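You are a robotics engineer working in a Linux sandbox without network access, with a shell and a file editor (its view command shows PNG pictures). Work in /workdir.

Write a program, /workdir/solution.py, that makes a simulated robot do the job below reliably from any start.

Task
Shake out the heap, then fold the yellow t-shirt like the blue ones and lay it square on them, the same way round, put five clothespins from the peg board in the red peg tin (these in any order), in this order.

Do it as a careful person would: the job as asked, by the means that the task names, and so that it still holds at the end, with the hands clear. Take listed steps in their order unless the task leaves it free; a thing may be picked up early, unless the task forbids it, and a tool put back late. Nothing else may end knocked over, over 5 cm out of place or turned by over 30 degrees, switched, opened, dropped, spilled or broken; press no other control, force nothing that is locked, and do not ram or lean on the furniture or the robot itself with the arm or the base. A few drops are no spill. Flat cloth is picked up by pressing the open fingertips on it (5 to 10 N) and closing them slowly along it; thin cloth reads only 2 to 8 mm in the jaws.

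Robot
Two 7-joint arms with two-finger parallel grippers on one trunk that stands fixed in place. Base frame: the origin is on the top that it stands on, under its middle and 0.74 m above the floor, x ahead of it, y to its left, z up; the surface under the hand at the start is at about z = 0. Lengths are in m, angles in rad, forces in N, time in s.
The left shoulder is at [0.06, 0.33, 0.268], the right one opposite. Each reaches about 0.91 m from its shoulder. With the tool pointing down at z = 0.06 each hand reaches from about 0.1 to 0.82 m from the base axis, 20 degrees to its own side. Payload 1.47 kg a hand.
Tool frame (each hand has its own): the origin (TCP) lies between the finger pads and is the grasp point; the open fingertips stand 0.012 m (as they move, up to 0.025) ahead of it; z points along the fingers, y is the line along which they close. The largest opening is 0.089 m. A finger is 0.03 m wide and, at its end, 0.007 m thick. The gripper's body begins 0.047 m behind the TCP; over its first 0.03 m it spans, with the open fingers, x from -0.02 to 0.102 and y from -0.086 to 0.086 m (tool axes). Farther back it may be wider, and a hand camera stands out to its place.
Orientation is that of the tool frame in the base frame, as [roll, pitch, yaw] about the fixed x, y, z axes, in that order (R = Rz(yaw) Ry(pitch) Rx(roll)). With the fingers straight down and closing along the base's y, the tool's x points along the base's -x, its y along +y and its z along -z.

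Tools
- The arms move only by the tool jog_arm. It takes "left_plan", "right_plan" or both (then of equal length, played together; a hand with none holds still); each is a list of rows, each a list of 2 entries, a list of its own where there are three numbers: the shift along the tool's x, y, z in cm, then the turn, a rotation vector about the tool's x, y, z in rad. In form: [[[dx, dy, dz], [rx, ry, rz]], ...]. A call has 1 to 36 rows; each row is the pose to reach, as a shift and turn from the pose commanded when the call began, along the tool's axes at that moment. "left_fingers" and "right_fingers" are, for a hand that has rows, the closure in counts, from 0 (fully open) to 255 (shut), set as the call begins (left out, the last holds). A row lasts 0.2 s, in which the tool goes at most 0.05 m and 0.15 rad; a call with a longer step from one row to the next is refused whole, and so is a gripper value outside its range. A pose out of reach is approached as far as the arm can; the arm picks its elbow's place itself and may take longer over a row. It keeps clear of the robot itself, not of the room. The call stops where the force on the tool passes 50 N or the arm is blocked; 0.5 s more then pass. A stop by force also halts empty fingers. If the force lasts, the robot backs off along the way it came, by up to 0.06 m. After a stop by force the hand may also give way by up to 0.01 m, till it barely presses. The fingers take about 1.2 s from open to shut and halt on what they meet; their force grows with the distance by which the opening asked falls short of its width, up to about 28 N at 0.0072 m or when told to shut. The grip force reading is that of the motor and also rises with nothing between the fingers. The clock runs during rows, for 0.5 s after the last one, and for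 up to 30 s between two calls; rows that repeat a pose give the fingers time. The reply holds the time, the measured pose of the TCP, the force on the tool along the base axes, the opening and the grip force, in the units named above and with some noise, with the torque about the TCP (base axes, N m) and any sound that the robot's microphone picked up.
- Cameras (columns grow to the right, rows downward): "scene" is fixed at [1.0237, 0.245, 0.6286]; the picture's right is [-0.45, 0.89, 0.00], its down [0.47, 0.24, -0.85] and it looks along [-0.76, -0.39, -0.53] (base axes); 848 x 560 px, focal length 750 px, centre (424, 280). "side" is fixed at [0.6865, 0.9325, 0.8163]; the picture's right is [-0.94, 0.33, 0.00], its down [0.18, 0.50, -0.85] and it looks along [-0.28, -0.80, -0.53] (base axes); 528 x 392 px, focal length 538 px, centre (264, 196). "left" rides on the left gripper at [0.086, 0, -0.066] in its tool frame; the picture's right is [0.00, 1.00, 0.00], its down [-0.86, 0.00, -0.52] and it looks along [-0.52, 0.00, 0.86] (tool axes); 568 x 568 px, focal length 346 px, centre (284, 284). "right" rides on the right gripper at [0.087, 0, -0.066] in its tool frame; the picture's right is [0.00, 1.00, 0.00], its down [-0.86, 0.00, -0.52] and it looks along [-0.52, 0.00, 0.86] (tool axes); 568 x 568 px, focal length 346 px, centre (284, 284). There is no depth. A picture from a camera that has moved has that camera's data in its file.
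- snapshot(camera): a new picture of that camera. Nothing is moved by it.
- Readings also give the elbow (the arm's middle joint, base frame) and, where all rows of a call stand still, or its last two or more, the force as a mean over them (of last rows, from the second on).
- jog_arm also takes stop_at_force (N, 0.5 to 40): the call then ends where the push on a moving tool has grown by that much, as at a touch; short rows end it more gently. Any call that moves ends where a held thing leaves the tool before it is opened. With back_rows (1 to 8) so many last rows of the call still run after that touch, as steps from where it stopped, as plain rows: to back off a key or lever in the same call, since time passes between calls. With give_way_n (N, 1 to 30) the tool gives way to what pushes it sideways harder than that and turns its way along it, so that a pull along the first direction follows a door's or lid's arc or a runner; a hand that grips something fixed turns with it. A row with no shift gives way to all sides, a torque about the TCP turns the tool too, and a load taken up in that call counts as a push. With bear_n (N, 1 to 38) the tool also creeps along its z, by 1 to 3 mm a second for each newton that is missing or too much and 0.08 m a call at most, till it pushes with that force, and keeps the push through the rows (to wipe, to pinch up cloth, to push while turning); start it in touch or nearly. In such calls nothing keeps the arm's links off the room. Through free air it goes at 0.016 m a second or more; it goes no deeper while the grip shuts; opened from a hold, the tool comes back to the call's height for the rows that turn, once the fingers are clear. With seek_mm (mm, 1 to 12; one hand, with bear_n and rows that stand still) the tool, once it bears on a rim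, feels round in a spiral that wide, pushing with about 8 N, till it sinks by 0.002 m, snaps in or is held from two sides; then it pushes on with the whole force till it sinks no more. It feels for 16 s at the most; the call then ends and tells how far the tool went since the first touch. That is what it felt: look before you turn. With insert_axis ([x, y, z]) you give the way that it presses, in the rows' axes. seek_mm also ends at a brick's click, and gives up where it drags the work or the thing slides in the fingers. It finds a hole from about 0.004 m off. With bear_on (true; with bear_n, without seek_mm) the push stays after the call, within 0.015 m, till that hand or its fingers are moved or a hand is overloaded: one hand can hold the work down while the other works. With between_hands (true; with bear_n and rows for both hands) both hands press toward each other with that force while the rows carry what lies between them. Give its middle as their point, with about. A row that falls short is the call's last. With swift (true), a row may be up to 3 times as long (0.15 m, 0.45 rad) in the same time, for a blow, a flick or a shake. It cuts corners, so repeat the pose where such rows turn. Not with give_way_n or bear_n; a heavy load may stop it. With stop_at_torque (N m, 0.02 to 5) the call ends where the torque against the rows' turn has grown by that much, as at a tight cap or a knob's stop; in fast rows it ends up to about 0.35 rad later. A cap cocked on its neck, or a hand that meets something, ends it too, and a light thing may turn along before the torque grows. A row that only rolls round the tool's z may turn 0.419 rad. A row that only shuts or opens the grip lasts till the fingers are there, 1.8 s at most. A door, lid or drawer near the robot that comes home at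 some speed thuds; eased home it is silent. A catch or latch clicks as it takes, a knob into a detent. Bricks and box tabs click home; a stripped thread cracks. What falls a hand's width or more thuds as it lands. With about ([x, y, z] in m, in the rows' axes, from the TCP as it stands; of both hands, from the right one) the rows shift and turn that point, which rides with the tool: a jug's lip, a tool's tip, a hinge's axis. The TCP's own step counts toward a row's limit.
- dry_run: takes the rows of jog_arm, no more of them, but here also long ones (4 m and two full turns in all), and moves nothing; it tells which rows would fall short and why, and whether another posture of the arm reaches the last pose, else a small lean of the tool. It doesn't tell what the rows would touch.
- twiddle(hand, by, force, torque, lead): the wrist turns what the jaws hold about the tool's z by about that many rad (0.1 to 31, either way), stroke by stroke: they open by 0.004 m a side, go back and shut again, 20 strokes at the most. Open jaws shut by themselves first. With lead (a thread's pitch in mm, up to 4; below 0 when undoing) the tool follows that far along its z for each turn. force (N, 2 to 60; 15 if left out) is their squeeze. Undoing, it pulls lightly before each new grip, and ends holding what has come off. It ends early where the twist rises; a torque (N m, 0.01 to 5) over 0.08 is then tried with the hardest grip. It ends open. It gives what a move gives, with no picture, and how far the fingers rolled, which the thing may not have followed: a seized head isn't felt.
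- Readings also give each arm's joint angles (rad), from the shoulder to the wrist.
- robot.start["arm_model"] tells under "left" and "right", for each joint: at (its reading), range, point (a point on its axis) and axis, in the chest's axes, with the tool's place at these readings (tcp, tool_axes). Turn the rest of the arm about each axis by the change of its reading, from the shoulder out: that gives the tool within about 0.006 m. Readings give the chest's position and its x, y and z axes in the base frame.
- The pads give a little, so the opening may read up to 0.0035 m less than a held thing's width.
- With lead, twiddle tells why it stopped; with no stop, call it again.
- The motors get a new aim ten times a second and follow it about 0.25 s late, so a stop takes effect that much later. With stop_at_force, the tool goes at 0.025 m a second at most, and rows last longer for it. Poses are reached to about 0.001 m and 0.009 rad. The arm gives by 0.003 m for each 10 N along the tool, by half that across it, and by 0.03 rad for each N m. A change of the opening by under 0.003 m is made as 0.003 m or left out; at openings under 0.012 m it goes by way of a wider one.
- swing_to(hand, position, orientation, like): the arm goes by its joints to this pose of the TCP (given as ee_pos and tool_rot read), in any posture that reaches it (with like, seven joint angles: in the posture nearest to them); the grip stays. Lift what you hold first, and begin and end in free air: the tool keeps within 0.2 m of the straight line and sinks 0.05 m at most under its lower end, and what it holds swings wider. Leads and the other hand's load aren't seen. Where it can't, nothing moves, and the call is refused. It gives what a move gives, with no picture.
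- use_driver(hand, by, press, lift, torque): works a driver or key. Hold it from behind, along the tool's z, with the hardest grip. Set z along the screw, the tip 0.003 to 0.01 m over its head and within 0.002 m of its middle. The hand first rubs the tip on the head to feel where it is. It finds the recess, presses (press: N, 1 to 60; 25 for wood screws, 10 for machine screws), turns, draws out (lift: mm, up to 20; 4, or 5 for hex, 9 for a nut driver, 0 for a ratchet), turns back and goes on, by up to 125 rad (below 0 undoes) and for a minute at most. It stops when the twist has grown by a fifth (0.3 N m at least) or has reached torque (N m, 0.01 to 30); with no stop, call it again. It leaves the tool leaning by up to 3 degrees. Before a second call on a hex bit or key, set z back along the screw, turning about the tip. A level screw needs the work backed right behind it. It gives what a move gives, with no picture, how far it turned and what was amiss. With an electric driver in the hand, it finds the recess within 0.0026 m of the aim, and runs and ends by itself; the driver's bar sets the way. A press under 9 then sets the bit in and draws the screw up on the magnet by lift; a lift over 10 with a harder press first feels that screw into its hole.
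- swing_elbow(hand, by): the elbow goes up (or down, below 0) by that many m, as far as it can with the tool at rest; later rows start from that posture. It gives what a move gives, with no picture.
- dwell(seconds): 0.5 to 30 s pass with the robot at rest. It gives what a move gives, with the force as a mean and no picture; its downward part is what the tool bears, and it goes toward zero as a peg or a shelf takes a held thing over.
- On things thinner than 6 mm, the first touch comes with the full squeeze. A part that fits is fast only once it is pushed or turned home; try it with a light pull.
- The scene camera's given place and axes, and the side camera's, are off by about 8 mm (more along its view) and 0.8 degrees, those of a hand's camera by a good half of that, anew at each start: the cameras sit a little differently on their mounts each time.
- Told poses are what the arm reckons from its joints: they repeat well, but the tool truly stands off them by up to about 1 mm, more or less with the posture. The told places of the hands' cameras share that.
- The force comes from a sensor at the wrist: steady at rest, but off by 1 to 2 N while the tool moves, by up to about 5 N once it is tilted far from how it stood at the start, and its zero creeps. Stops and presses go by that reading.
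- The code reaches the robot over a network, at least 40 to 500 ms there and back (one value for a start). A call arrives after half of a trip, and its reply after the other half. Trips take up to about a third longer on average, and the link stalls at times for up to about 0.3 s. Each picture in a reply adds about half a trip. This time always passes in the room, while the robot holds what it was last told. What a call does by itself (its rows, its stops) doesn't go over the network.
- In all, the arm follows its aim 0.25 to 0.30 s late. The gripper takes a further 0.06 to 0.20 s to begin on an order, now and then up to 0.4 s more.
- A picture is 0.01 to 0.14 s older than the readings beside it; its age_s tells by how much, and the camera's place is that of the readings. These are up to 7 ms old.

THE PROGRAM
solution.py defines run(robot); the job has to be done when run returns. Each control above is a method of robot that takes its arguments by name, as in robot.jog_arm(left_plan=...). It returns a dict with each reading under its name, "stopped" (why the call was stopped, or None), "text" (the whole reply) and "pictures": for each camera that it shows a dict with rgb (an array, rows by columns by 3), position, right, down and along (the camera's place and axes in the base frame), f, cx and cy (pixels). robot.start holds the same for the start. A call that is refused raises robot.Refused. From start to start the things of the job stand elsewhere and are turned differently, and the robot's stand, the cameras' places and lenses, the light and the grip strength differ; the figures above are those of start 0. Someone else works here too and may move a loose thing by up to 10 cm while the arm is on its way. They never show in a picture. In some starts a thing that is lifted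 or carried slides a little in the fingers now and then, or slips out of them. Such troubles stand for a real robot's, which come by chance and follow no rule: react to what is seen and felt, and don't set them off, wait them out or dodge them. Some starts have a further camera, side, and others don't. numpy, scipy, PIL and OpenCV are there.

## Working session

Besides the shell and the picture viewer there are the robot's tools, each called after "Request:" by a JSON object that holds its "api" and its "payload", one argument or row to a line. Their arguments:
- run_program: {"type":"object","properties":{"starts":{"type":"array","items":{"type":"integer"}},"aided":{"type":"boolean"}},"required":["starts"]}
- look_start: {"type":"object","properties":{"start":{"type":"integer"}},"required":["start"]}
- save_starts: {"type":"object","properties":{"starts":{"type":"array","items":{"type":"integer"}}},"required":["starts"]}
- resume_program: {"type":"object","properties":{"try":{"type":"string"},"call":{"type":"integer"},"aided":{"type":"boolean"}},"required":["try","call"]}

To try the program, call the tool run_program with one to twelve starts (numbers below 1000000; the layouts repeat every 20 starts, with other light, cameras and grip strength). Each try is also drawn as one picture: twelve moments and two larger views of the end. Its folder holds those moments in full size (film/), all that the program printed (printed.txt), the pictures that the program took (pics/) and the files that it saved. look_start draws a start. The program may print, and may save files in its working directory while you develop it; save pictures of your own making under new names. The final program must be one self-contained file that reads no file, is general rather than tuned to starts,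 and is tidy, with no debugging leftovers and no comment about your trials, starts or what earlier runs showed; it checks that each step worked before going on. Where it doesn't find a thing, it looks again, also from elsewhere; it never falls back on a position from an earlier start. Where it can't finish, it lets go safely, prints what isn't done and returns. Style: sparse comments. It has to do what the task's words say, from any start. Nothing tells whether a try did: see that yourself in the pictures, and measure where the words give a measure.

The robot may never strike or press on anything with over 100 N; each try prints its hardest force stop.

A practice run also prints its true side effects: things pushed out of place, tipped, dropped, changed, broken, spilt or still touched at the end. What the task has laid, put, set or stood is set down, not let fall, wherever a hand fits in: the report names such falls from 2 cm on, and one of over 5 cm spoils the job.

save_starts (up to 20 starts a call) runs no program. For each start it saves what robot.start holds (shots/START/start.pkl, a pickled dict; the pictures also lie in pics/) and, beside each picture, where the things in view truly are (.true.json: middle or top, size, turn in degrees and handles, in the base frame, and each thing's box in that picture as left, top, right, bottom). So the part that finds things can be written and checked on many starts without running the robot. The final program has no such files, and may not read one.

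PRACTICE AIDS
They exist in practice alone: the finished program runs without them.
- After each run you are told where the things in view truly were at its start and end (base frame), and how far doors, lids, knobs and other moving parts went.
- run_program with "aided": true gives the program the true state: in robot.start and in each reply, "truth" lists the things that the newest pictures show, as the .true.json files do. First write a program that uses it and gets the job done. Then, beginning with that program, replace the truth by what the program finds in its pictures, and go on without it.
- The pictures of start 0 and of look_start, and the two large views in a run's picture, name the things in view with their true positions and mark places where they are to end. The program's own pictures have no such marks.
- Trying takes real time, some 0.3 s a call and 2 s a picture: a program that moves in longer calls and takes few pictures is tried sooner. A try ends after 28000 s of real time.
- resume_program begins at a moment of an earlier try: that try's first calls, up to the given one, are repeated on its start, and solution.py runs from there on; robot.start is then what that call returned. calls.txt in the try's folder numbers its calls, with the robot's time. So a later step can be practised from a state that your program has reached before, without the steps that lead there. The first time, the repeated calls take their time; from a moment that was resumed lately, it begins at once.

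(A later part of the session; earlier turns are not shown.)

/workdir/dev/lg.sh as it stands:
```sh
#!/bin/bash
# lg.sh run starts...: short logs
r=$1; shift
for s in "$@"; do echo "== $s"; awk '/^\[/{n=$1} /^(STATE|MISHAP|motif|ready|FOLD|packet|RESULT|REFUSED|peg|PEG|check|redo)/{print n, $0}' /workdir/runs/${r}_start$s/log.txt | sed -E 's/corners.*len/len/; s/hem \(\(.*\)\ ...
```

View /workdir/runs/019_start1/film.png

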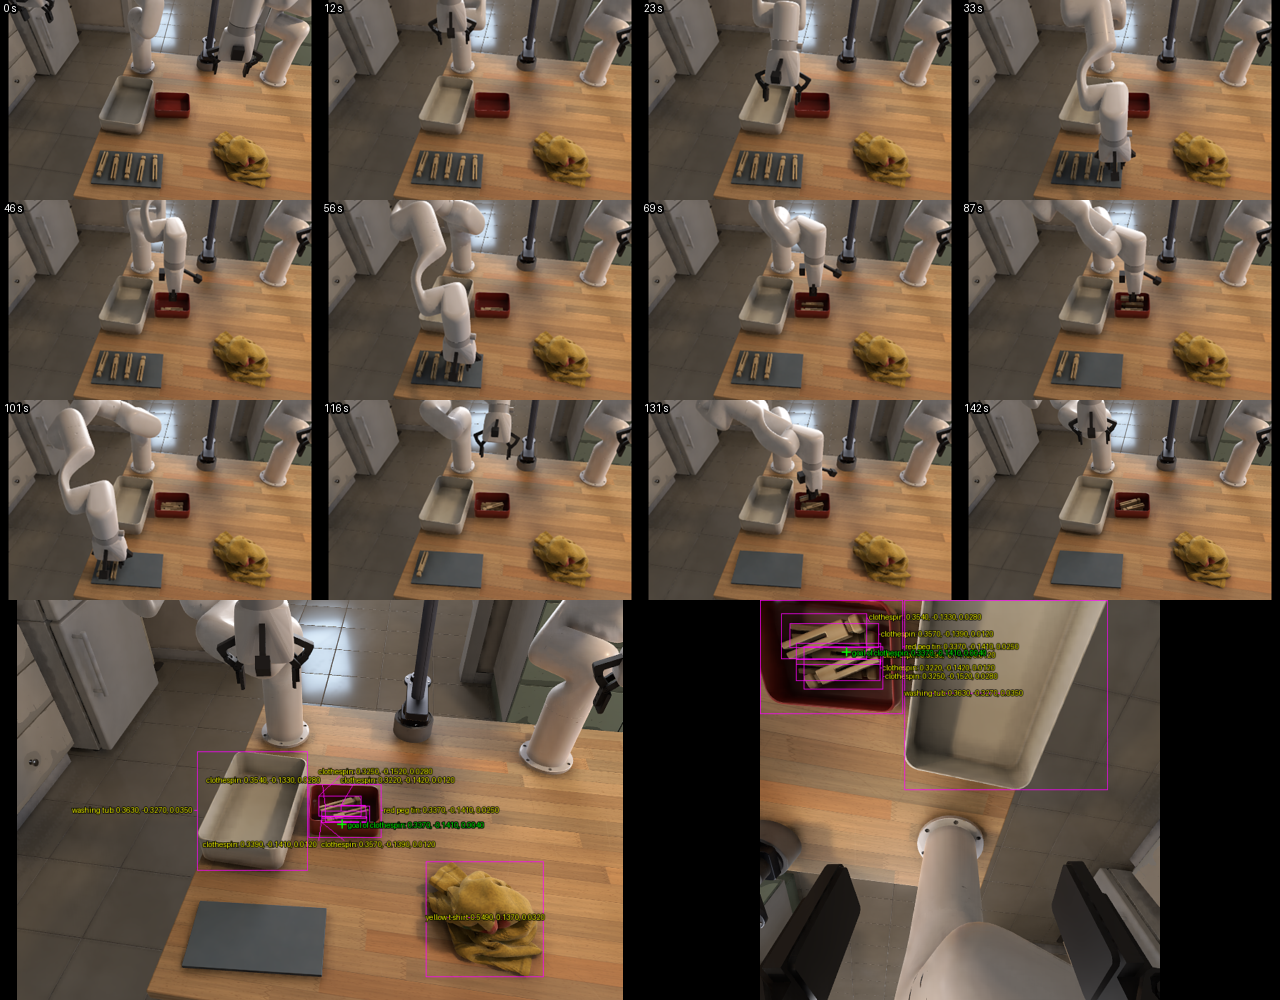

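Request:
{"api": "run_program", "payload": {
  "starts": [0,2,3,4,5,6,7,8,9,10],
  "aided": true
}}

```text
start 0: the program ran to its end; ended at 262 s after 118 calls; force stops 0; side effects: none; picture: runs/020_start0/film.png
truly, at the start (base frame, m): yellow t-shirt middle [0.427, 0.139, 0.035], its own corners (two of the hem, then the upper outer ends) [[0.383, 0.147, 0.001], [0.433, 0.167, 0.002], [0.543, 0.149, 0.001], [0.387, 0.082, 0.001]], the middle of its top edge [0.457, 0.14, 0.057], 18% lying open; clothespin middle [0.554, -0.382, 0.016], turned 0.0 degrees; peg tin top [0.247, -0.099, 0.004], turned 90.0 degrees; clothespin middle [0.556, -0.335, 0.016], turned -174.0 degrees; clothespin middle [0.541, -0.195, 0.016], turned -172.0 degrees; clothespin middle [0.549, -0.288, 0.016], turned 5.0 degrees; clothespin middle [0.551, -0.241, 0.016], turned -179.0 degrees; washing tub middle [0.304, -0.313, 0.035], turned -1.0 degrees; peg board middle [0.551, -0.288, 0.004], turned -176.0 degrees; red peg tin middle [0.247, -0.099, 0.025], turned 90.0 degrees
truly, at the end (base frame, m): yellow t-shirt middle [0.427, 0.139, 0.035], its own corners (two of the hem, then the upper outer ends) [[0.383, 0.147, 0.001], [0.433, 0.167, 0.002], [0.543, 0.149, 0.001], [0.387, 0.082, 0.001]], the middle of its top edge [0.457, 0.14, 0.057], 18% lying open; clothespin middle [0.267, -0.097, 0.012], turned -90.0 degrees; peg tin top [0.247, -0.099, 0.004], turned 90.0 degrees; clothespin middle [0.227, -0.099, 0.012], turned -89.0 degrees; clothespin middle [0.244, -0.099, 0.012], turned 92.0 degrees; clothespin middle [0.257, -0.093, 0.028], turned -65.0 degrees; clothespin middle [0.554, -0.382, 0.016], turned 0.0 degrees; peg board middle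 [0.551, -0.288, 0.004], turned -176.0 degrees; washing tub middle [0.285, -0.317, 0.035], turned 2.0 degrees; folded blue t-shirt middle [0.474, 0.533, 0.031], turned 95.0 degrees; folded blue t-shirt middle [0.472, 0.538, 0.01], turned 92.0 degrees
only 4 clothespins are known to be in the tin

start 2: the program ran to its end; ended at 172 s after 79 calls; force stops 0; side effects: none; picture: runs/020_start2/film.png
truly, at the start (base frame, m): yellow t-shirt middle [0.531, 0.143, 0.032], its own corners (two of the hem, then the upper outer ends) [[0.535, 0.064, 0.001], [0.527, 0.136, 0.001], [0.629, 0.192, 0.001], [0.454, 0.088, 0.001]], the middle of its top edge [0.554, 0.228, 0.006], 20% lying open; clothespin middle [0.601, -0.207, 0.016], turned -20.0 degrees; peg tin top [0.361, -0.105, 0.004], turned 80.0 degrees; clothespin middle [0.594, -0.254, 0.016], turned -13.0 degrees; clothespin middle [0.62, -0.163, 0.016], turned 164.0 degrees; clothespin middle [0.63, -0.117, 0.016], turned -15.0 degrees; clothespin middle [0.649, -0.074, 0.016], turned 159.0 degrees; red peg tin middle [0.361, -0.105, 0.025], turned 80.0 degrees; washing tub middle [0.316, -0.322, 0.035], turned -2.0 degrees; peg board middle [0.618, -0.163, 0.004], turned -17.0 degrees
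truly, at the end (base frame, m): yellow t-shirt middle [0.531, 0.143, 0.032], its own corners (two of the hem, then the upper outer ends) [[0.535, 0.064, 0.001], [0.527, 0.136, 0.001], [0.629, 0.192, 0.001], [0.454, 0.088, 0.001]], the middle of its top edge [0.554, 0.228, 0.006], 20% lying open; clothespin middle [0.383, -0.109, 0.012], turned 80.0 degrees; peg tin top [0.361, -0.105, 0.004], turned 80.0 degrees; clothespin middle [0.345, -0.1, 0.012], turned -100.0 degrees; clothespin middle [0.367, -0.105, 0.012], turned 80.0 degrees; clothespin middle [0.38, -0.101, 0.028], turned 103.0 degrees; clothespin middle [0.346, -0.108, 0.028], turned -77.0 degrees; washing tub middle [0.316, -0.322, 0.035], turned -2.0 degrees; red peg tin middle [0.361, -0.105, 0.025], turned 80.0 degrees; folded blue t-shirt middle [0.534, 0.5, 0.031], turned 116.0 degrees; folded blue t-shirt middle [0.532, 0.51, 0.01], turned 113.0 degrees

start 3: the program ran to its end; ended at 157 s after 79 calls; force stops 0; side effects: none; picture: runs/020_start3/film.png
truly, at the start (base frame, m): yellow t-shirt middle [0.527, 0.139, 0.035], its own corners (two of the hem, then the upper outer ends) [[0.483, 0.147, 0.001], [0.533, 0.167, 0.002], [0.643, 0.149, 0.001], [0.487, 0.082, 0.001]], the middle of its top edge [0.557, 0.14, 0.057], 18% lying open; clothespin middle [0.678, -0.109, 0.016], turned 170.0 degrees; peg tin top [0.321, -0.098, 0.004], turned 81.0 degrees; clothespin middle [0.667, -0.155, 0.016], turned -4.0 degrees; clothespin middle [0.655, -0.248, 0.016], turned -9.0 degrees; clothespin middle [0.666, -0.202, 0.016], turned 175.0 degrees; clothespin middle [0.657, -0.296, 0.016], turned -2.0 degrees; washing tub middle [0.369, -0.331, 0.035], turned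 -1.0 degrees; red peg tin middle [0.321, -0.098, 0.025], turned 81.0 degrees; peg board middle [0.664, -0.202, 0.004], turned -6.0 degrees
truly, at the end (base frame, m): yellow t-shirt middle [0.527, 0.139, 0.035], its own corners (two of the hem, then the upper outer ends) [[0.483, 0.147, 0.001], [0.533, 0.167, 0.002], [0.643, 0.149, 0.001], [0.487, 0.082, 0.001]], the middle of its top edge [0.557, 0.14, 0.057], 18% lying open; clothespin middle [0.341, -0.103, 0.012], turned -98.0 degrees; peg tin top [0.321, -0.098, 0.004], turned 81.0 degrees; clothespin middle [0.303, -0.098, 0.012], turned 82.0 degrees; clothespin middle [0.324, -0.097, 0.012], turned -98.0 degrees; clothespin middle [0.34, -0.098, 0.028], turned 104.0 degrees; clothespin middle [0.306, -0.107, 0.028], turned 104.0 degrees; washing tub middle [0.369, -0.331, 0.035], turned -1.0 degrees; red peg tin middle [0.321, -0.098, 0.025], turned 81.0 degrees; folded blue t-shirt middle [0.528, 0.544, 0.031], turned 75.0 degrees; folded blue t-shirt middle [0.532, 0.553, 0.01], turned 73.0 degrees

start 4: the program ran to its end; ended at 299 s after 150 calls; force stops 0; side effects: clothespin was let fall 3 cm into its place; picture: runs/020_start4/film.png
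truly, at the start (base frame, m): yellow t-shirt middle [0.531, 0.143, 0.032], its own corners (two of the hem, then the upper outer ends) [[0.535, 0.064, 0.001], [0.527, 0.136, 0.001], [0.629, 0.192, 0.001], [0.454, 0.088, 0.001]], the middle of its top edge [0.554, 0.227, 0.006], 20% lying open; clothespin middle [0.639, -0.215, 0.016], turned -7.0 degrees; peg tin top [0.326, -0.129, 0.004], turned 84.0 degrees; clothespin middle [0.636, -0.262, 0.016], turned 174.0 degrees; clothespin middle [0.624, -0.308, 0.016], turned -12.0 degrees; clothespin middle [0.65, -0.121, 0.016], turned 176.0 degrees; clothespin middle [0.651, -0.169, 0.016], turned 169.0 degrees; washing tub middle [0.392, -0.312, 0.035], turned -1.0 degrees; red peg tin middle [0.326, -0.129, 0.025], turned 84.0 degrees; peg board middle [0.641, -0.215, 0.004], turned 172.0 degrees
truly, at the end (base frame, m): yellow t-shirt middle [0.531, 0.143, 0.032], its own corners (two of the hem, then the upper outer ends) [[0.535, 0.064, 0.001], [0.527, 0.136, 0.001], [0.629, 0.192, 0.001], [0.454, 0.088, 0.001]], the middle of its top edge [0.554, 0.227, 0.006], 20% lying open; clothespin middle [0.34, -0.122, 0.012], turned -96.0 degrees; peg tin top [0.319, -0.117, 0.004], turned 84.0 degrees; clothespin middle [0.301, -0.122, 0.012], turned 84.0 degrees; clothespin middle [0.323, -0.122, 0.012], turned -97.0 degrees; clothespin middle [0.336, -0.117, 0.028], turned -73.0 degrees; clothespin middle [0.314, -0.139, 0.028], turned 106.0 degrees; red peg tin middle [0.319, -0.117, 0.025], turned 84.0 degrees; folded blue t-shirt middle [0.509, 0.449, 0.031], turned 90.0 degrees; folded blue t-shirt middle [0.51, 0.458, 0.01], turned 88.0 degrees
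only 4 clothespins are known to be in the tin

start 5: the program ran to its end; ended at 146 s after 79 calls; force stops 0; side effects: none; picture: runs/020_start5/film.png
truly, at the start (base frame, m): yellow t-shirt middle [0.549, 0.137, 0.032], its own corners (two of the hem, then the upper outer ends) [[0.545, 0.216, 0.001], [0.553, 0.144, 0.001], [0.451, 0.087, 0.001], [0.626, 0.192, 0.001]], the middle of its top edge [0.526, 0.052, 0.006], 21% lying open; clothespin middle [0.626, -0.115, 0.016], turned -173.0 degrees; peg tin top [0.381, -0.093, 0.004], turned 68.0 degrees; clothespin middle [0.634, -0.303, 0.016], turned -1.0 degrees; clothespin middle [0.632, -0.209, 0.016], turned 4.0 degrees; clothespin middle [0.638, -0.256, 0.016], turned -175.0 degrees; clothespin middle [0.635, -0.162, 0.016], turned 180.0 degrees; washing tub middle [0.345, -0.329, 0.035], turned -1.0 degrees; red peg tin middle [0.381, -0.093, 0.025], turned 68.0 degrees
truly, at the end (base frame, m): yellow t-shirt middle [0.549, 0.137, 0.032], its own corners (two of the hem, then the upper outer ends) [[0.545, 0.216, 0.001], [0.553, 0.144, 0.001], [0.451, 0.087, 0.001], [0.626, 0.192, 0.001]], the middle of its top edge [0.526, 0.052, 0.006], 21% lying open; clothespin middle [0.401, -0.104, 0.012], turned -112.0 degrees; peg tin top [0.381, -0.093, 0.004], turned 68.0 degrees; clothespin middle [0.364, -0.089, 0.012], turned -111.0 degrees; clothespin middle [0.385, -0.096, 0.012], turned 69.0 degrees; clothespin middle [0.396, -0.096, 0.028], turned -88.0 degrees; clothespin middle [0.367, -0.097, 0.028], turned 91.0 degrees; washing tub middle [0.345, -0.329, 0.035], turned -1.0 degrees; red peg tin middle [0.381, -0.093, 0.025], turned 68.0 degrees; folded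 blue t-shirt middle [0.491, 0.522, 0.031], turned 122.0 degrees; folded blue t-shirt middle [0.489, 0.533, 0.01], turned 119.0 degrees

start 6: the program ran to its end; ended at 177 s after 79 calls; force stops 0; side effects: none; picture: runs/020_start6/film.png
truly, at the start (base frame, m): yellow t-shirt middle [0.549, 0.137, 0.032], its own corners (two of the hem, then the upper outer ends) [[0.545, 0.216, 0.001], [0.553, 0.144, 0.001], [0.451, 0.087, 0.001], [0.626, 0.192, 0.001]], the middle of its top edge [0.526, 0.052, 0.006], 21% lying open; clothespin middle [0.624, -0.168, 0.016], turned -172.0 degrees; peg tin top [0.349, -0.115, 0.004], turned 77.0 degrees; clothespin middle [0.662, -0.352, 0.016], turned 16.0 degrees; clothespin middle [0.646, -0.308, 0.016], turned 9.0 degrees; clothespin middle [0.642, -0.26, 0.016], turned -167.0 degrees; clothespin middle [0.628, -0.215, 0.016], turned 14.0 degrees; washing tub middle [0.385, -0.32, 0.035], turned 2.0 degrees; red peg tin middle [0.349, -0.115, 0.025], turned 77.0 degrees; peg board middle [0.64, -0.261, 0.004], turned 12.0 degrees
truly, at the end (base frame, m): yellow t-shirt middle [0.549, 0.137, 0.032], its own corners (two of the hem, then the upper outer ends) [[0.545, 0.216, 0.001], [0.553, 0.144, 0.001], [0.451, 0.087, 0.001], [0.626, 0.192, 0.001]], the middle of its top edge [0.526, 0.052, 0.006], 21% lying open; clothespin middle [0.369, -0.121, 0.012], turned -104.0 degrees; peg tin top [0.349, -0.115, 0.004], turned 77.0 degrees; clothespin middle [0.331, -0.111, 0.012], turned 76.0 degrees; clothespin middle [0.353, -0.115, 0.012], turned -105.0 degrees; clothespin middle [0.367, -0.112, 0.028], turned 99.0 degrees; clothespin middle [0.333, -0.119, 0.028], turned 100.0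 degrees; washing tub middle [0.385, -0.32, 0.035], turned 2.0 degrees; red peg tin middle [0.349, -0.115, 0.025], turned 77.0 degrees; folded blue t-shirt middle [0.571, 0.527, 0.031], turned 116.0 degrees

start 7: the program ran to its end; ended at 150 s after 79 calls; force stops 0; side effects: none; picture: runs/020_start7/film.png
truly, at the start (base frame, m): yellow t-shirt middle [0.553, 0.14, 0.035], its own corners (two of the hem, then the upper outer ends) [[0.597, 0.133, 0.001], [0.547, 0.113, 0.002], [0.437, 0.13, 0.001], [0.593, 0.198, 0.001]], the middle of its top edge [0.523, 0.14, 0.057], 18% lying open; clothespin middle [0.589, -0.322, 0.016], turned -28.0 degrees; peg tin top [0.381, -0.126, 0.004], turned 79.0 degrees; clothespin middle [0.629, -0.237, 0.016], turned -23.0 degrees; clothespin middle [0.665, -0.15, 0.016], turned 160.0 degrees; clothespin middle [0.653, -0.196, 0.016], turned 153.0 degrees; clothespin middle [0.614, -0.281, 0.016], turned 158.0 degrees; washing tub middle [0.336, -0.317, 0.035], turned -2.0 degrees; red peg tin middle [0.381, -0.126, 0.025], turned 79.0 degrees; peg board middle [0.631, -0.237, 0.004], turned 156.0 degrees
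truly, at the end (base frame, m): yellow t-shirt middle [0.553, 0.14, 0.035], its own corners (two of the hem, then the upper outer ends) [[0.597, 0.133, 0.001], [0.547, 0.113, 0.002], [0.437, 0.13, 0.001], [0.593, 0.198, 0.001]], the middle of its top edge [0.523, 0.14, 0.057], 18% lying open; clothespin middle [0.405, -0.135, 0.012], turned 78.0 degrees; peg tin top [0.381, -0.126, 0.004], turned 79.0 degrees; clothespin middle [0.364, -0.125, 0.012], turned -103.0 degrees; clothespin middle [0.382, -0.132, 0.012], turned -103.0 degrees; clothespin middle [0.397, -0.125, 0.028], turned -77.0 degrees; clothespin middle [0.368, -0.133, 0.028], turned 101.0 degrees; washing tub middle [0.336, -0.317, 0.035], turned -2.0 degrees; red peg tin middle [0.381, -0.126, 0.025], turned 79.0 degrees; folded blue t-shirt middle [0.591, 0.445, 0.031], turned 88.0 degrees; folded blue t-shirt middle [0.593, 0.456, 0.01], turned 85.0 degrees

start 8: the program ran to its end; ended at 160 s after 79 calls; force stops 0; side effects: none; picture: runs/020_start8/film.png
truly, at the start (base frame, m): yellow t-shirt middle [0.527, 0.139, 0.035], its own corners (two of the hem, then the upper outer ends) [[0.483, 0.147, 0.001], [0.533, 0.167, 0.002], [0.643, 0.149, 0.001], [0.487, 0.082, 0.001]], the middle of its top edge [0.557, 0.14, 0.057], 18% lying open; clothespin middle [0.635, -0.343, 0.016], turned -10.0 degrees; peg tin top [0.33, -0.115, 0.004], turned 73.0 degrees; clothespin middle [0.657, -0.156, 0.016], turned 178.0 degrees; clothespin middle [0.648, -0.249, 0.016], turned -5.0 degrees; clothespin middle [0.659, -0.203, 0.016], turned 171.0 degrees; clothespin middle [0.647, -0.297, 0.016], turned 176.0 degrees; washing tub middle [0.371, -0.329, 0.035], turned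 2.0 degrees; red peg tin middle [0.33, -0.115, 0.025], turned 73.0 degrees
truly, at the end (base frame, m): yellow t-shirt middle [0.527, 0.139, 0.035], its own corners (two of the hem, then the upper outer ends) [[0.483, 0.147, 0.001], [0.533, 0.167, 0.002], [0.643, 0.149, 0.001], [0.487, 0.082, 0.001]], the middle of its top edge [0.557, 0.14, 0.057], 18% lying open; clothespin middle [0.351, -0.121, 0.012], turned -107.0 degrees; peg tin top [0.33, -0.115, 0.004], turned 73.0 degrees; clothespin middle [0.314, -0.111, 0.012], turned -107.0 degrees; clothespin middle [0.334, -0.118, 0.012], turned 72.0 degrees; clothespin middle [0.35, -0.114, 0.028], turned -84.0 degrees; clothespin middle [0.316, -0.119, 0.028], turned 96.0 degrees; washing tub middle [0.371, -0.329, 0.035], turned 2.0 degrees; red peg tin middle [0.33, -0.115, 0.025], turned 73.0 degrees; folded blue t-shirt middle [0.549, 0.522, 0.031], turned 117.0 degrees; folded blue t-shirt middle [0.547, 0.534, 0.01], turned 115.0 degrees

start 9: the program ran to its end; ended at 235 s after 124 calls; force stops 0; side effects: none; picture: runs/020_start9/film.png
truly, at the start (base frame, m): yellow t-shirt middle [0.549, 0.137, 0.032], its own corners (two of the hem, then the upper outer ends) [[0.545, 0.216, 0.001], [0.553, 0.144, 0.001], [0.451, 0.088, 0.001], [0.626, 0.192, 0.001]], the middle of its top edge [0.526, 0.052, 0.006], 21% lying open; clothespin middle [0.622, -0.185, 0.016], turned -163.0 degrees; peg tin top [0.374, -0.113, 0.004], turned 89.0 degrees; clothespin middle [0.643, -0.277, 0.016], turned 14.0 degrees; clothespin middle [0.639, -0.229, 0.016], turned -170.0 degrees; clothespin middle [0.657, -0.322, 0.016], turned -165.0 degrees; clothespin middle [0.662, -0.369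, 0.016], turned 9.0 degrees; washing tub middle [0.378, -0.314, 0.035], turned -1.0 degrees; peg board middle [0.645, -0.276, 0.004], turned -167.0 degrees; red peg tin middle [0.374, -0.113, 0.025], turned 89.0 degrees
truly, at the end (base frame, m): yellow t-shirt middle [0.549, 0.137, 0.032], its own corners (two of the hem, then the upper outer ends) [[0.545, 0.216, 0.001], [0.553, 0.144, 0.001], [0.451, 0.088, 0.001], [0.626, 0.192, 0.001]], the middle of its top edge [0.526, 0.052, 0.006], 21% lying open; clothespin middle [0.396, -0.114, 0.012], turned -91.0 degrees; peg tin top [0.374, -0.113, 0.004], turned 89.0 degrees; clothespin middle [0.356, -0.114, 0.012], turned -91.0 degrees; clothespin middle [0.375, -0.114, 0.015], turned 89.0 degrees; clothespin middle [0.389, -0.11, 0.031], turned -68.0 degrees; clothespin middle [0.662, -0.369, 0.016], turned 9.0 degrees; peg board middle [0.645, -0.276, 0.004], turned -167.0 degrees; washing tub middle [0.39, -0.33, 0.035], turned 6.0 degrees; folded blue t-shirt middle [0.504, 0.451, 0.031], turned 112.0 degrees; red peg tin middle [0.374, -0.113, 0.025], turned 89.0 degrees; folded blue t-shirt middle [0.502, 0.459, 0.01], turned 110.0 degrees
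only 4 clothespins are known to be in the tin

start 10: the program ran to its end; ended at 342 s after 197 calls; force stops 0; side effects: dolly peg1 was dropped, not set down; dolly peg3 was dropped, not set down; clothespin was let fall 5 cm into its place; clothespin was let fall 8 cm into its place; clothespin was let fall 6 cm into its place; picture: runs/020_start10/film.png
truly, at the start (base frame, m): yellow t-shirt middle [0.553, 0.14, 0.035], its own corners (two of the hem, then the upper outer ends) [[0.597, 0.133, 0.001], [0.547, 0.113, 0.002], [0.437, 0.13, 0.001], [0.593, 0.198, 0.001]], the middle of its top edge [0.523, 0.14, 0.057], 18% lying open; clothespin middle [0.679, -0.135, 0.016], turned 163.0 degrees; peg tin top [0.363, -0.094, 0.004], turned 66.0 degrees; clothespin middle [0.634, -0.269, 0.016], turned 161.0 degrees; clothespin middle [0.647, -0.223, 0.016], turned -20.0 degrees; clothespin middle [0.669, -0.182, 0.016], turned 156.0 degrees; clothespin middle [0.611, -0.31, 0.016], turned -25.0 degrees; washing tub middle [0.346, -0.326, 0.035], turned 4.0 degrees; red peg tin middle [0.363, -0.094, 0.025], turned 66.0 degrees; folded blue t-shirt middle [0.54, 0.45, 0.031], turned 85.0 degrees; folded blue t-shirt middle [0.542, 0.463, 0.01], turned 82.0 degrees; peg board middle [0.649, -0.224, 0.004], turned 159.0 degrees
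truly, at the end (base frame, m): yellow t-shirt middle [0.553, 0.14, 0.035], its own corners (two of the hem, then the upper outer ends) [[0.597, 0.133, 0.001], [0.547, 0.113, 0.002], [0.437, 0.13, 0.001], [0.593, 0.198, 0.001]], the middle of its top edge [0.523, 0.14, 0.057], 18% lying open; clothespin middle [0.371, -0.099, 0.012], turned 69.0 degrees; peg tin top [0.364, -0.094, 0.004], turned 66.0 degrees; clothespin middle [0.356, -0.087, 0.012], turned -113.0 degrees; clothespin middle [0.389, -0.104, 0.021], turned -112.0 degrees; clothespin middle [0.406, -0.109, 0.012], turned -114.0 degrees; clothespin middle [0.363, -0.094, 0.028], turned 67.0 degrees; washing tub middle [0.338, -0.34, 0.035], turned -3.0 degrees; red peg tin middle [0.364, -0.094, 0.025], turned 66.0 degrees; peg board middle [0.649, -0.224, 0.004], turned 159.0 degrees; folded blue t-shirt middle [0.54, 0.45, 0.031], turned 85.0 degrees; folded blue t-shirt middle [0.542, 0.463, 0.01], turned 82.0 degrees
only 0 clothespins are known to be in the tin
```

```bash
cd /workdir/dev; W=230 ./lg.sh 020 0 4 9 10 | grep -v "peg tin" | sed -E 's/\(\(\[/[/g; s/\]\), /] /g; s/\(0\.([0-9]+)\)/.\1/g' | cut -c1-170
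```

```text
== 0
[18] peg seen [[ 0.55 , -0.239] 0, .95, .008), [ 0.54 , -0.193] 10, .88, .008), [ 0.549, -0.287] 5, .88, .008), [ 0.576, -0.332] 5, .7, .008), [ 0.583, -0.381] 0, .53, .0
[20] peg pick [ 0.54  -0.194] 5 0.77 0.008 TRUE [0.541, -0.195, 0.016] -172.0
[25] peg check 0.95 0.0
[26] peg put 0 short 0.0002 opening 0.0161
[32] peg pick [ 0.551 -0.24 ] 0 0.84 0.008 TRUE [0.551, -0.241, 0.016] -179.0
[37] peg check 0.98 0.0
[38] peg put 1 short 0.0006 opening 0.0161
[44] peg pick [ 0.548 -0.287] 5 0.82 0.008 TRUE [0.549, -0.288, 0.016] 5.0
[49] peg check 0.94 0.0
[50] peg put 2 short 0.0016 opening 0.0161
[56] peg pick [ 0.556 -0.334] 5 0.79 0.008 TRUE [0.556, -0.335, 0.016] -174.0
[61] peg check 0.88 0.0
[62] peg put 3 short 0.0042 opening 0.0161
[68] MISHAP the clothespin is gone from its place
[73] peg seen [[ 0.579, -0.379] 0, .48, .008), [ 0.47, -0.22] 95, .17, .0), [ 0.379, -0.231] 175, .15, .0), [ 0.474, -0.312] 90, .14, .0), [ 0.651, -0.35 ] 90, .13, .0)]
[75] MISHAP the clothespin is gone from its place
[80] peg seen [[ 0.582, -0.379] 0, .46, .008), [ 0.47 , -0.214] 95, .18, .0), [ 0.474, -0.309] 90, .15, .0), [ 0.382, -0.231] 175, .14, .0), [ 0.65 , -0.334] 90, .12, .0)
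[82] MISHAP the clothespin is gone from its place
[87] peg seen [[ 0.578, -0.38 ] 0, .51, .008), [ 0.47 , -0.218] 95, .18, .0), [ 0.474, -0.312] 90, .14, .0), [ 0.382, -0.231] 170, .13, .0), [ 0.651, -0.348] 95, .13, .0)
[89] MISHAP the clothespin is gone from its place
[94] peg seen [[ 0.581, -0.379] 0, .46, .008), [ 0.47 , -0.216] 95, .18, .0), [ 0.381, -0.231] 175, .15, .0), [ 0.474, -0.309] 90, .14, .0), [ 0.651, -0.344] 90, .13, .0)
[96] MISHAP the clothespin is gone from its place
[101] peg seen [[ 0.58 , -0.379] 0, .49, .008), [ 0.47, -0.22] 95, .18, .0), [ 0.474, -0.313] 90, .14, .0), [ 0.651, -0.35 ] 90, .14, .0), [ 0.381, -0.231] 170, .13, .0)]
[103] MISHAP the clothespin is gone from its place
[108] peg seen [[ 0.58 , -0.379] 0, .49, .008), [ 0.47 , -0.223] 95, .17, .0), [ 0.474, -0.314] 90, .14, .0), [ 0.651, -0.347] 90, .14, .0), [ 0.382, -0.231] 170, .13, .0
[110] MISHAP the clothespin is gone from its place
[115] peg seen [[ 0.58 , -0.379] 0, .51, .008), [ 0.47 , -0.218] 95, .18, .0), [ 0.474, -0.312] 90, .14, .0), [ 0.383, -0.231] 170, .13, .0), [ 0.651, -0.34 ] 90, .12, .0
[117] MISHAP the clothespin is gone from its place
== 4
[18] peg seen [[ 0.629, -0.31 ] 170, .91, .008), [ 0.64 , -0.261] 175, .9, .008), [ 0.643, -0.212] 175, .9, .008), [ 0.655, -0.164] 170, .86, .008), [ 0.651, -0.113] 175,
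[20] MISHAP the clothespin is gone from its place
[25] peg seen [[ 0.629, -0.31 ] 170, .91, .008), [ 0.643, -0.212] 175, .9, .008), [ 0.639, -0.261] 175, .9, .008), [ 0.654, -0.164] 170, .88, .008), [ 0.651, -0.113] 175,
[27] MISHAP the clothespin is gone from its place
[32] peg seen [[ 0.639, -0.261] 175, .92, .008), [ 0.629, -0.31 ] 170, .91, .008), [ 0.643, -0.212] 175, .89, .008), [ 0.655, -0.164] 170, .88, .008), [ 0.652, -0.113] 17
[34] MISHAP the clothespin is gone from its place
[39] peg seen [[ 0.639, -0.261] 175, .92, .008), [ 0.629, -0.31 ] 170, .91, .008), [ 0.643, -0.212] 175, .89, .008), [ 0.654, -0.164] 170, .87, .008), [ 0.652, -0.113] 17
[41] MISHAP the clothespin is gone from its place
[46] peg seen [[ 0.639, -0.261] 175, .93, .008), [ 0.629, -0.31 ] 170, .91, .008), [ 0.643, -0.212] 175, .88, .008), [ 0.654, -0.164] 170, .88, .008), [ 0.651, -0.113] 17
[48] peg pick [ 0.653 -0.121] 175 0.79 0.008 TRUE [0.65, -0.121, 0.016] 176.0
[53] peg check 0.9 0.0
[54] peg put 0 short 0.0016 opening 0.0159
[60] peg pick [ 0.645 -0.214] 175 0.81 0.008 TRUE [0.639, -0.215, 0.016] -7.0
[65] peg check 0.91 0.0
[66] peg put 1 short 0.0004 opening 0.0159
[72] peg pick [ 0.655 -0.168] 170 0.75 0.008 TRUE [0.651, -0.169, 0.016] 169.0
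[77] peg check 0.92 0.0
[78] peg put 2 short 0.0008 opening 0.0159
[84] peg pick [ 0.64  -0.261] 175 0.84 0.008 TRUE [0.636, -0.262, 0.016] 174.0
[89] peg check 0.89 0.0
[90] peg put 3 short -0.0002 opening 0.0159
[96] peg pick [ 0.628 -0.306] 170 0.82 0.008 TRUE [0.624, -0.308, 0.016] -12.0
[101] peg check 0.87 0.29
[105] peg check 0.95 0.0
[106] peg put 4 short 0.0133 opening 0.0887
[110] peg check 0.93 0.0
[111] peg put 4 short 0.0135 opening 0.0887
[113] MISHAP the clothespin would not go into the tin
[118] peg seen []
[120] peg seen []
[122] peg seen [[ 0.424, -0.294] 115, .29, .008), [0.595, 0.088] 15, .14, .0), [ 0.564, -0.163] 90, .13, .0)]
[124] MISHAP the clothespin is gone from its place
[129] peg seen [[ 0.565, -0.177] 90, .12, .0)]
[131] peg seen []
[133] peg seen [[ 0.422, -0.29 ] 115, .26, .008), [ 0.563, -0.165] 90, .14, .0), [0.596, 0.089] 15, .14, .0)]
[135] MISHAP the clothespin is gone from its place
[140] peg seen [[ 0.564, -0.176] 85, .12, .0)]
[142] peg seen [[0.595, 0.08 ] 85, .13, .0)]
[144] peg seen [[ 0.42 , -0.283] 115, .24, .0), [ 0.564, -0.164] 90, .14, .0), [0.596, 0.089] 15, .14, .0)]
[146] peg seen [[ 0.39 , -0.375] 20, .54, .0), [ 0.409, -0.238] 110, .45, .0), [ 0.202, -0.452] 20, .42, .0), [ 0.306, -0.408] 15, .31, .0), [ 0.444, -0.324] 110, .21, .0
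[148] peg seen [[ 0.434, -0.411] 5, .2, .0)]
[150] peg seen []
== 9
[18] peg seen [[ 0.636, -0.23 ] 10, (1.12), .008), [ 0.644, -0.276] 15, (1.07), .008), [ 0.656, -0.323] 15, .98, .008), [ 0.621, -0.184] 15, .96, .008), [ 0.662, -0.37 ] 
[20] MISHAP the clothespin is gone from its place
[25] peg seen [[ 0.637, -0.229] 10, (1.13), .008), [ 0.644, -0.276] 15, (1.06), .008), [ 0.656, -0.322] 15, .99, .008), [ 0.621, -0.184] 15, .96, .008), [ 0.663, -0.369] 
[27] MISHAP the clothespin is gone from its place
[32] peg seen [[ 0.638, -0.229] 10, (1.12), .008), [ 0.644, -0.276] 15, (1.07), .008), [ 0.657, -0.322] 15, .99, .008), [ 0.621, -0.184] 15, .96, .008), [ 0.663, -0.369] 
[34] MISHAP the clothespin is gone from its place
[39] peg seen [[ 0.638, -0.228] 10, (1.12), .008), [ 0.644, -0.276] 15, (1.06), .008), [ 0.656, -0.322] 15, (1.0), .008), [ 0.621, -0.184] 15, .95, .008), [ 0.663, -0.369
[41] peg pick [ 0.622 -0.185] 15 0.88 0.008 TRUE [0.622, -0.185, 0.016] -163.0
[46] peg check 0.93 0.0
[47] peg put 0 short 0.0007 opening 0.0161
[53] MISHAP the clothespin is gone from its place
[58] peg seen [[ 0.644, -0.276] 15, (1.07), .008), [ 0.656, -0.322] 15, .99, .008), [ 0.639, -0.229] 10, .95, .008), [ 0.663, -0.369] 10, .93, .008), [ 0.405, -0.232] 10,
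[60] MISHAP the clothespin is gone from its place
[65] peg seen [[ 0.644, -0.276] 15, (1.06), .008), [ 0.656, -0.322] 15, (1.0), .008), [ 0.639, -0.228] 10, .96, .008), [ 0.663, -0.369] 10, .92, .008), [ 0.409, -0.231] 1
[67] peg pick [ 0.429 -0.231] 5 0.46 0.0 TRUE [0.389, -0.113, 0.012] -92.0
[70] MISHAP the grip missed the clothespin
[76] peg seen [[ 0.644, -0.276] 15, (1.05), .008), [ 0.656, -0.322] 15, .99, .008), [ 0.64 , -0.228] 10, .94, .008), [ 0.663, -0.369] 10, .93, .008), [ 0.411, -0.239] 5, 
[78] peg pick [ 0.612 -0.265] 75 0.14 0.008 TRUE [0.643, -0.277, 0.016] 14.0
[80] MISHAP a finger met something beside the clothespin
[85] peg seen [[ 0.644, -0.276] 15, (1.06), .008), [ 0.657, -0.322] 15, .99, .008), [ 0.639, -0.23 ] 10, .94, .008), [ 0.662, -0.37 ] 10, .93, .008), [ 0.427, -0.238] 5, 
[87] peg pick [ 0.642 -0.228] 10 0.88 0.008 TRUE [0.64, -0.23, 0.016] -170.0
[92] peg check 0.91 0.0
[93] peg put 1 short -0.0003 opening 0.0161
[99] peg pick [ 0.646 -0.276] 15 0.84 0.008 TRUE [0.643, -0.277, 0.016] 14.0
[104] peg check 0.94 0.0
[105] peg put 2 short 0.0018 opening 0.0161
[111] peg pick [ 0.659 -0.321] 15 0.83 0.008 TRUE [0.657, -0.322, 0.016] -165.0
[116] peg check 0.82 0.0
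[117] peg put 3 short 0.0053 opening 0.0161
[123] MISHAP the clothespin is gone from its place
== 10
[16] peg seen [[ 0.611, -0.308] 155, (1.08), .008), [ 0.633, -0.267] 160, (1.05), .008), [ 0.666, -0.183] 155, (1.05), .008), [ 0.645, -0.223] 160, (1.03), .008), [ 0.674
[18] peg pick [ 0.646 -0.223] 160 0.95 0.008 TRUE [0.647, -0.223, 0.016] -20.0
[23] peg check 0.72 0.0
[27] peg check 0.69 0.0
[31] peg check 0.69 0.0
[33] MISHAP the clothespin would not go into the tin
[38] peg seen [[ 0.612, -0.308] 155, (1.07), .008), [ 0.665, -0.182] 155, (1.03), .008), [ 0.632, -0.267] 160, .89, .008), [ 0.675, -0.138] 160, .78, .008), [ 0.409, -0.2
[40] MISHAP the clothespin is gone from its place
[45] peg seen [[ 0.611, -0.308] 155, (1.08), .008), [ 0.666, -0.183] 155, (1.04), .008), [ 0.632, -0.267] 160, .89, .008), [ 0.675, -0.138] 160, .78, .008), [ 0.416, -0.2
[47] peg pick [ 0.668 -0.181] 155 0.96 0.008 TRUE [0.669, -0.182, 0.016] 156.0
[52] peg check 0.73 0.0
[56] peg check 0.68 0.0
[60] peg check 0.69 0.0
[62] MISHAP the clothespin would not go into the tin
[67] peg seen [[ 0.611, -0.307] 155, (1.07), .008), [ 0.631, -0.266] 160, .86, .008), [ 0.676, -0.138] 160, .76, .008), [ 0.406, -0.234] 0, .22, .008), [ 0.742, -0.187] 8
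[69] peg pick [ 0.39  -0.234] 5 0.26 0.0 TRUE [0.374, -0.102, 0.012] 65.0
[72] MISHAP the grip missed the clothespin
[78] peg seen [[ 0.611, -0.308] 155, (1.07), .008), [ 0.631, -0.267] 160, .86, .008), [ 0.675, -0.138] 160, .74, .008), [ 0.4  , -0.238] 5, .28, .008), [ 0.741, -0.185] 8
[80] peg pick [ 0.416 -0.242] 0 0.25 0.0 TRUE [0.374, -0.102, 0.012] 65.0
[83] MISHAP the grip missed the clothespin
[89] peg seen [[ 0.611, -0.308] 155, (1.07), .008), [ 0.631, -0.267] 160, .85, .008), [ 0.675, -0.138] 160, .76, .008), [ 0.741, -0.185] 85, .17, .008), [ 0.619, -0.392] 
[91] peg pick [ 0.677 -0.134] 160 0.79 0.008 TRUE [0.679, -0.135, 0.016] 163.0
[96] peg check 0.76 0.0
[97] peg put 0 short 0.031 opening 0.016
[101] peg check 0.7 0.0
[105] peg check 0.7 0.0
[107] MISHAP the clothespin would not go into the tin
[112] peg seen [[ 0.612, -0.309] 155, (1.07), .008), [ 0.632, -0.268] 160, .85, .008), [ 0.743, -0.172] 85, .17, .008), [ 0.621, -0.393] 0, .14, .0)]
[114] peg pick [ 0.631 -0.267] 160 0.74 0.008 TRUE [0.634, -0.269, 0.016] 161.0
[119] peg check 0.72 0.0
[123] peg check 0.7 0.0
[127] peg check 0.67 0.0
[129] MISHAP the clothespin would not go into the tin
[134] peg seen [[ 0.611, -0.307] 155, .88, .008), [ 0.742, -0.172] 85, .17, .008), [ 0.622, -0.392] 0, .15, .0)]
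[136] peg pick [ 0.61 -0.31] 155 0.84 0.008 TRUE [0.611, -0.31, 0.016] -25.0
[141] peg check 0.75 0.0
[142] peg put 0 short 0.0256 opening 0.016
[146] peg check 0.66 0.0
[150] peg check 0.69 0.0
[152] MISHAP the clothespin would not go into the tin
[157] peg seen [[ 0.743, -0.17 ] 85, .17, .008)]
[159] peg pick [ 0.757 -0.162] 85 0.23 0.008 TRUE [0.406, -0.109, 0.012] -114.0
[162] MISHAP the grip missed the clothespin
[168] peg seen [[ 0.742, -0.174] 85, .17, .008)]
[170] peg pick [ 0.757 -0.163] 85 0.23 0.008 TRUE [0.406, -0.109, 0.012] -114.0
[173] MISHAP the grip missed the clothespin
[179] peg seen [[ 0.742, -0.176] 85, .17, .008)]
[181] peg pick [ 0.756 -0.165] 85 0.23 0.008 TRUE [0.406, -0.109, 0.012] -114.0
[184] MISHAP the grip missed the clothespin
[190] peg seen [[ 0.398, -0.244] 0, .2, .008), [ 0.742, -0.173] 85, .17, .008)]
[192] peg pick [ 0.408 -0.25 ] 0 0.28 0.0 TRUE [0.406, -0.109, 0.012] -114.0
[195] MISHAP the grip missed the clothespin
```

```bash
cd /workdir/dev; W=230 ./lg.sh 020 4 | grep "peg tin" | head -14; sed -n '/^\[94\]/,/^\[102\]/p' ../runs/020_start4/log.txt | cut -c1-200; grep -n "STOP\|thud\|sound\|click" ../runs/020_start0/log.txt | head; awk '/^\[/{n=$1} /F=/{match($0,/F=\[[^]]*\]/); s=substr($0,RSTART+3,RLENGTH-4); split(s,a,","); if (a[1]^2+a[2]^2+a[3]^2>9) print n,$0}' ../runs/020_start0/log.txt | cut -c1-170 | head -20
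```

```text
[16] peg tin [ 0.326 -0.129] 84.9 0.117 0.159 TRUE [0.326, -0.129, 0.025] 84.0
[23] peg tin [ 0.326 -0.128] 85.0 0.117 0.16 TRUE [0.326, -0.129, 0.025] 84.0
[30] peg tin [ 0.326 -0.128] 85.2 0.117 0.159 TRUE [0.326, -0.129, 0.025] 84.0
[37] peg tin [ 0.327 -0.128] 84.6 0.117 0.16 TRUE [0.326, -0.129, 0.025] 84.0
[44] peg tin [ 0.326 -0.128] 84.8 0.117 0.16 TRUE [0.326, -0.129, 0.025] 84.0
[58] peg tin [ 0.327 -0.128] 84.8 0.117 0.159 TRUE [0.326, -0.129, 0.025] 84.0
[70] peg tin [ 0.327 -0.128] 84.8 0.117 0.159 TRUE [0.326, -0.129, 0.025] 84.0
[82] peg tin [ 0.327 -0.129] 84.8 0.117 0.16 TRUE [0.326, -0.129, 0.025] 84.0
[94] peg tin [ 0.326 -0.128] 84.8 0.117 0.159 TRUE [0.325, -0.129, 0.025] 84.0
[103] peg tin [ 0.319 -0.116] 84.7 0.117 0.159 TRUE [0.319, -0.117, 0.025] 84.0
[108] peg tin [ 0.32  -0.116] 84.8 0.117 0.159 TRUE [0.319, -0.117, 0.025] 84.0
[113] peg tin [ 0.32  -0.116] 84.8 0.116 0.158 TRUE [0.319, -0.117, 0.025] 84.0
[116] peg tin [ 0.32  -0.116] 84.8 0.117 0.158 TRUE [0.319, -0.117, 0.025] 84.0
[127] peg tin [ 0.319 -0.117] 85.0 0.117 0.159 TRUE [0.319, -0.117, 0.025] 84.0
[94] snapshot real=322 t=None camera=right
peg tin [ 0.326 -0.128] 84.8 0.117 0.159 TRUE [0.325, -0.129, 0.025] 84.0
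[95] jog_arm real=325 t=185.7 swift=True right_plan=7 right_fingers=0
      r p=[0.63, -0.3109, 0.1432] o=0.0887 F=[-0.3, 0.2, -0.2] q=[-2.175, -0.881, 1.866, 1.676, 0.878, 1.281, -0.319] ez=0.443
[96] snapshot real=326 t=None camera=right
peg pick [ 0.628 -0.306] 170 0.82 0.008 TRUE [0.624, -0.308, 0.016] -12.0
[97] jog_arm real=335 t=191.2 right_plan=5 right_fingers=151
      r p=[0.6279, -0.3071, 0.0537] o=0.0357 F=[-0.1, 0.2, -0.1] q=[-2.21, -0.993, 1.991, 1.738, 1.004, 1.134, -0.374] ez=0.41
[98] jog_arm real=338 t=192.8 stop_at_force=5 right_plan=4
      r p=[0.6282, -0.3066, 0.0341] o=0.0357 F=[-0.1, 0.3, -0.1] q=[-2.224, -1.021, 2.021, 1.738, 1.033, 1.107, -0.384] ez=0.4021
[99] jog_arm real=340 t=194.6 right_plan=1 right_fingers=255
      r p=[0.6283, -0.3064, 0.0344] o=0.0159 F=[0.0, 0.3, 0.0] q=[-2.224, -1.021, 2.021, 1.738, 1.033, 1.107, -0.384] ez=0.4021
[100] jog_arm real=351 t=200.0 right_plan=23
      r p=[0.3117, -0.1334, 0.0867] o=0.0159 F=[-0.2, 0.3, -0.4] q=[-0.457, -0.567, 1.189, 2.709, 0.754, 0.827, -1.775] ez=0.526
[101] snapshot real=352 t=None camera=right
peg check 0.87 0.29
[102] jog_arm real=356 t=202.8 swift=True right_plan=8 right_fingers=0
124:[62] jog_arm real=243 t=136.8 stop_at_force=5 right_plan=8 STOP:stopped in row 8 (right hand): the force on the tool changed by as much as was asked; the commanded pose now lies on the row's line, as far along as the tool got
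[50]       r p=[0.2463, -0.0992, 0.0472] o=0.0161 F=[-0.1, -1.3, 3.8] q=[-0.122, -0.363, 1.147, 2.826, 0.639, 0.567, -1.131] ez=0.55
```

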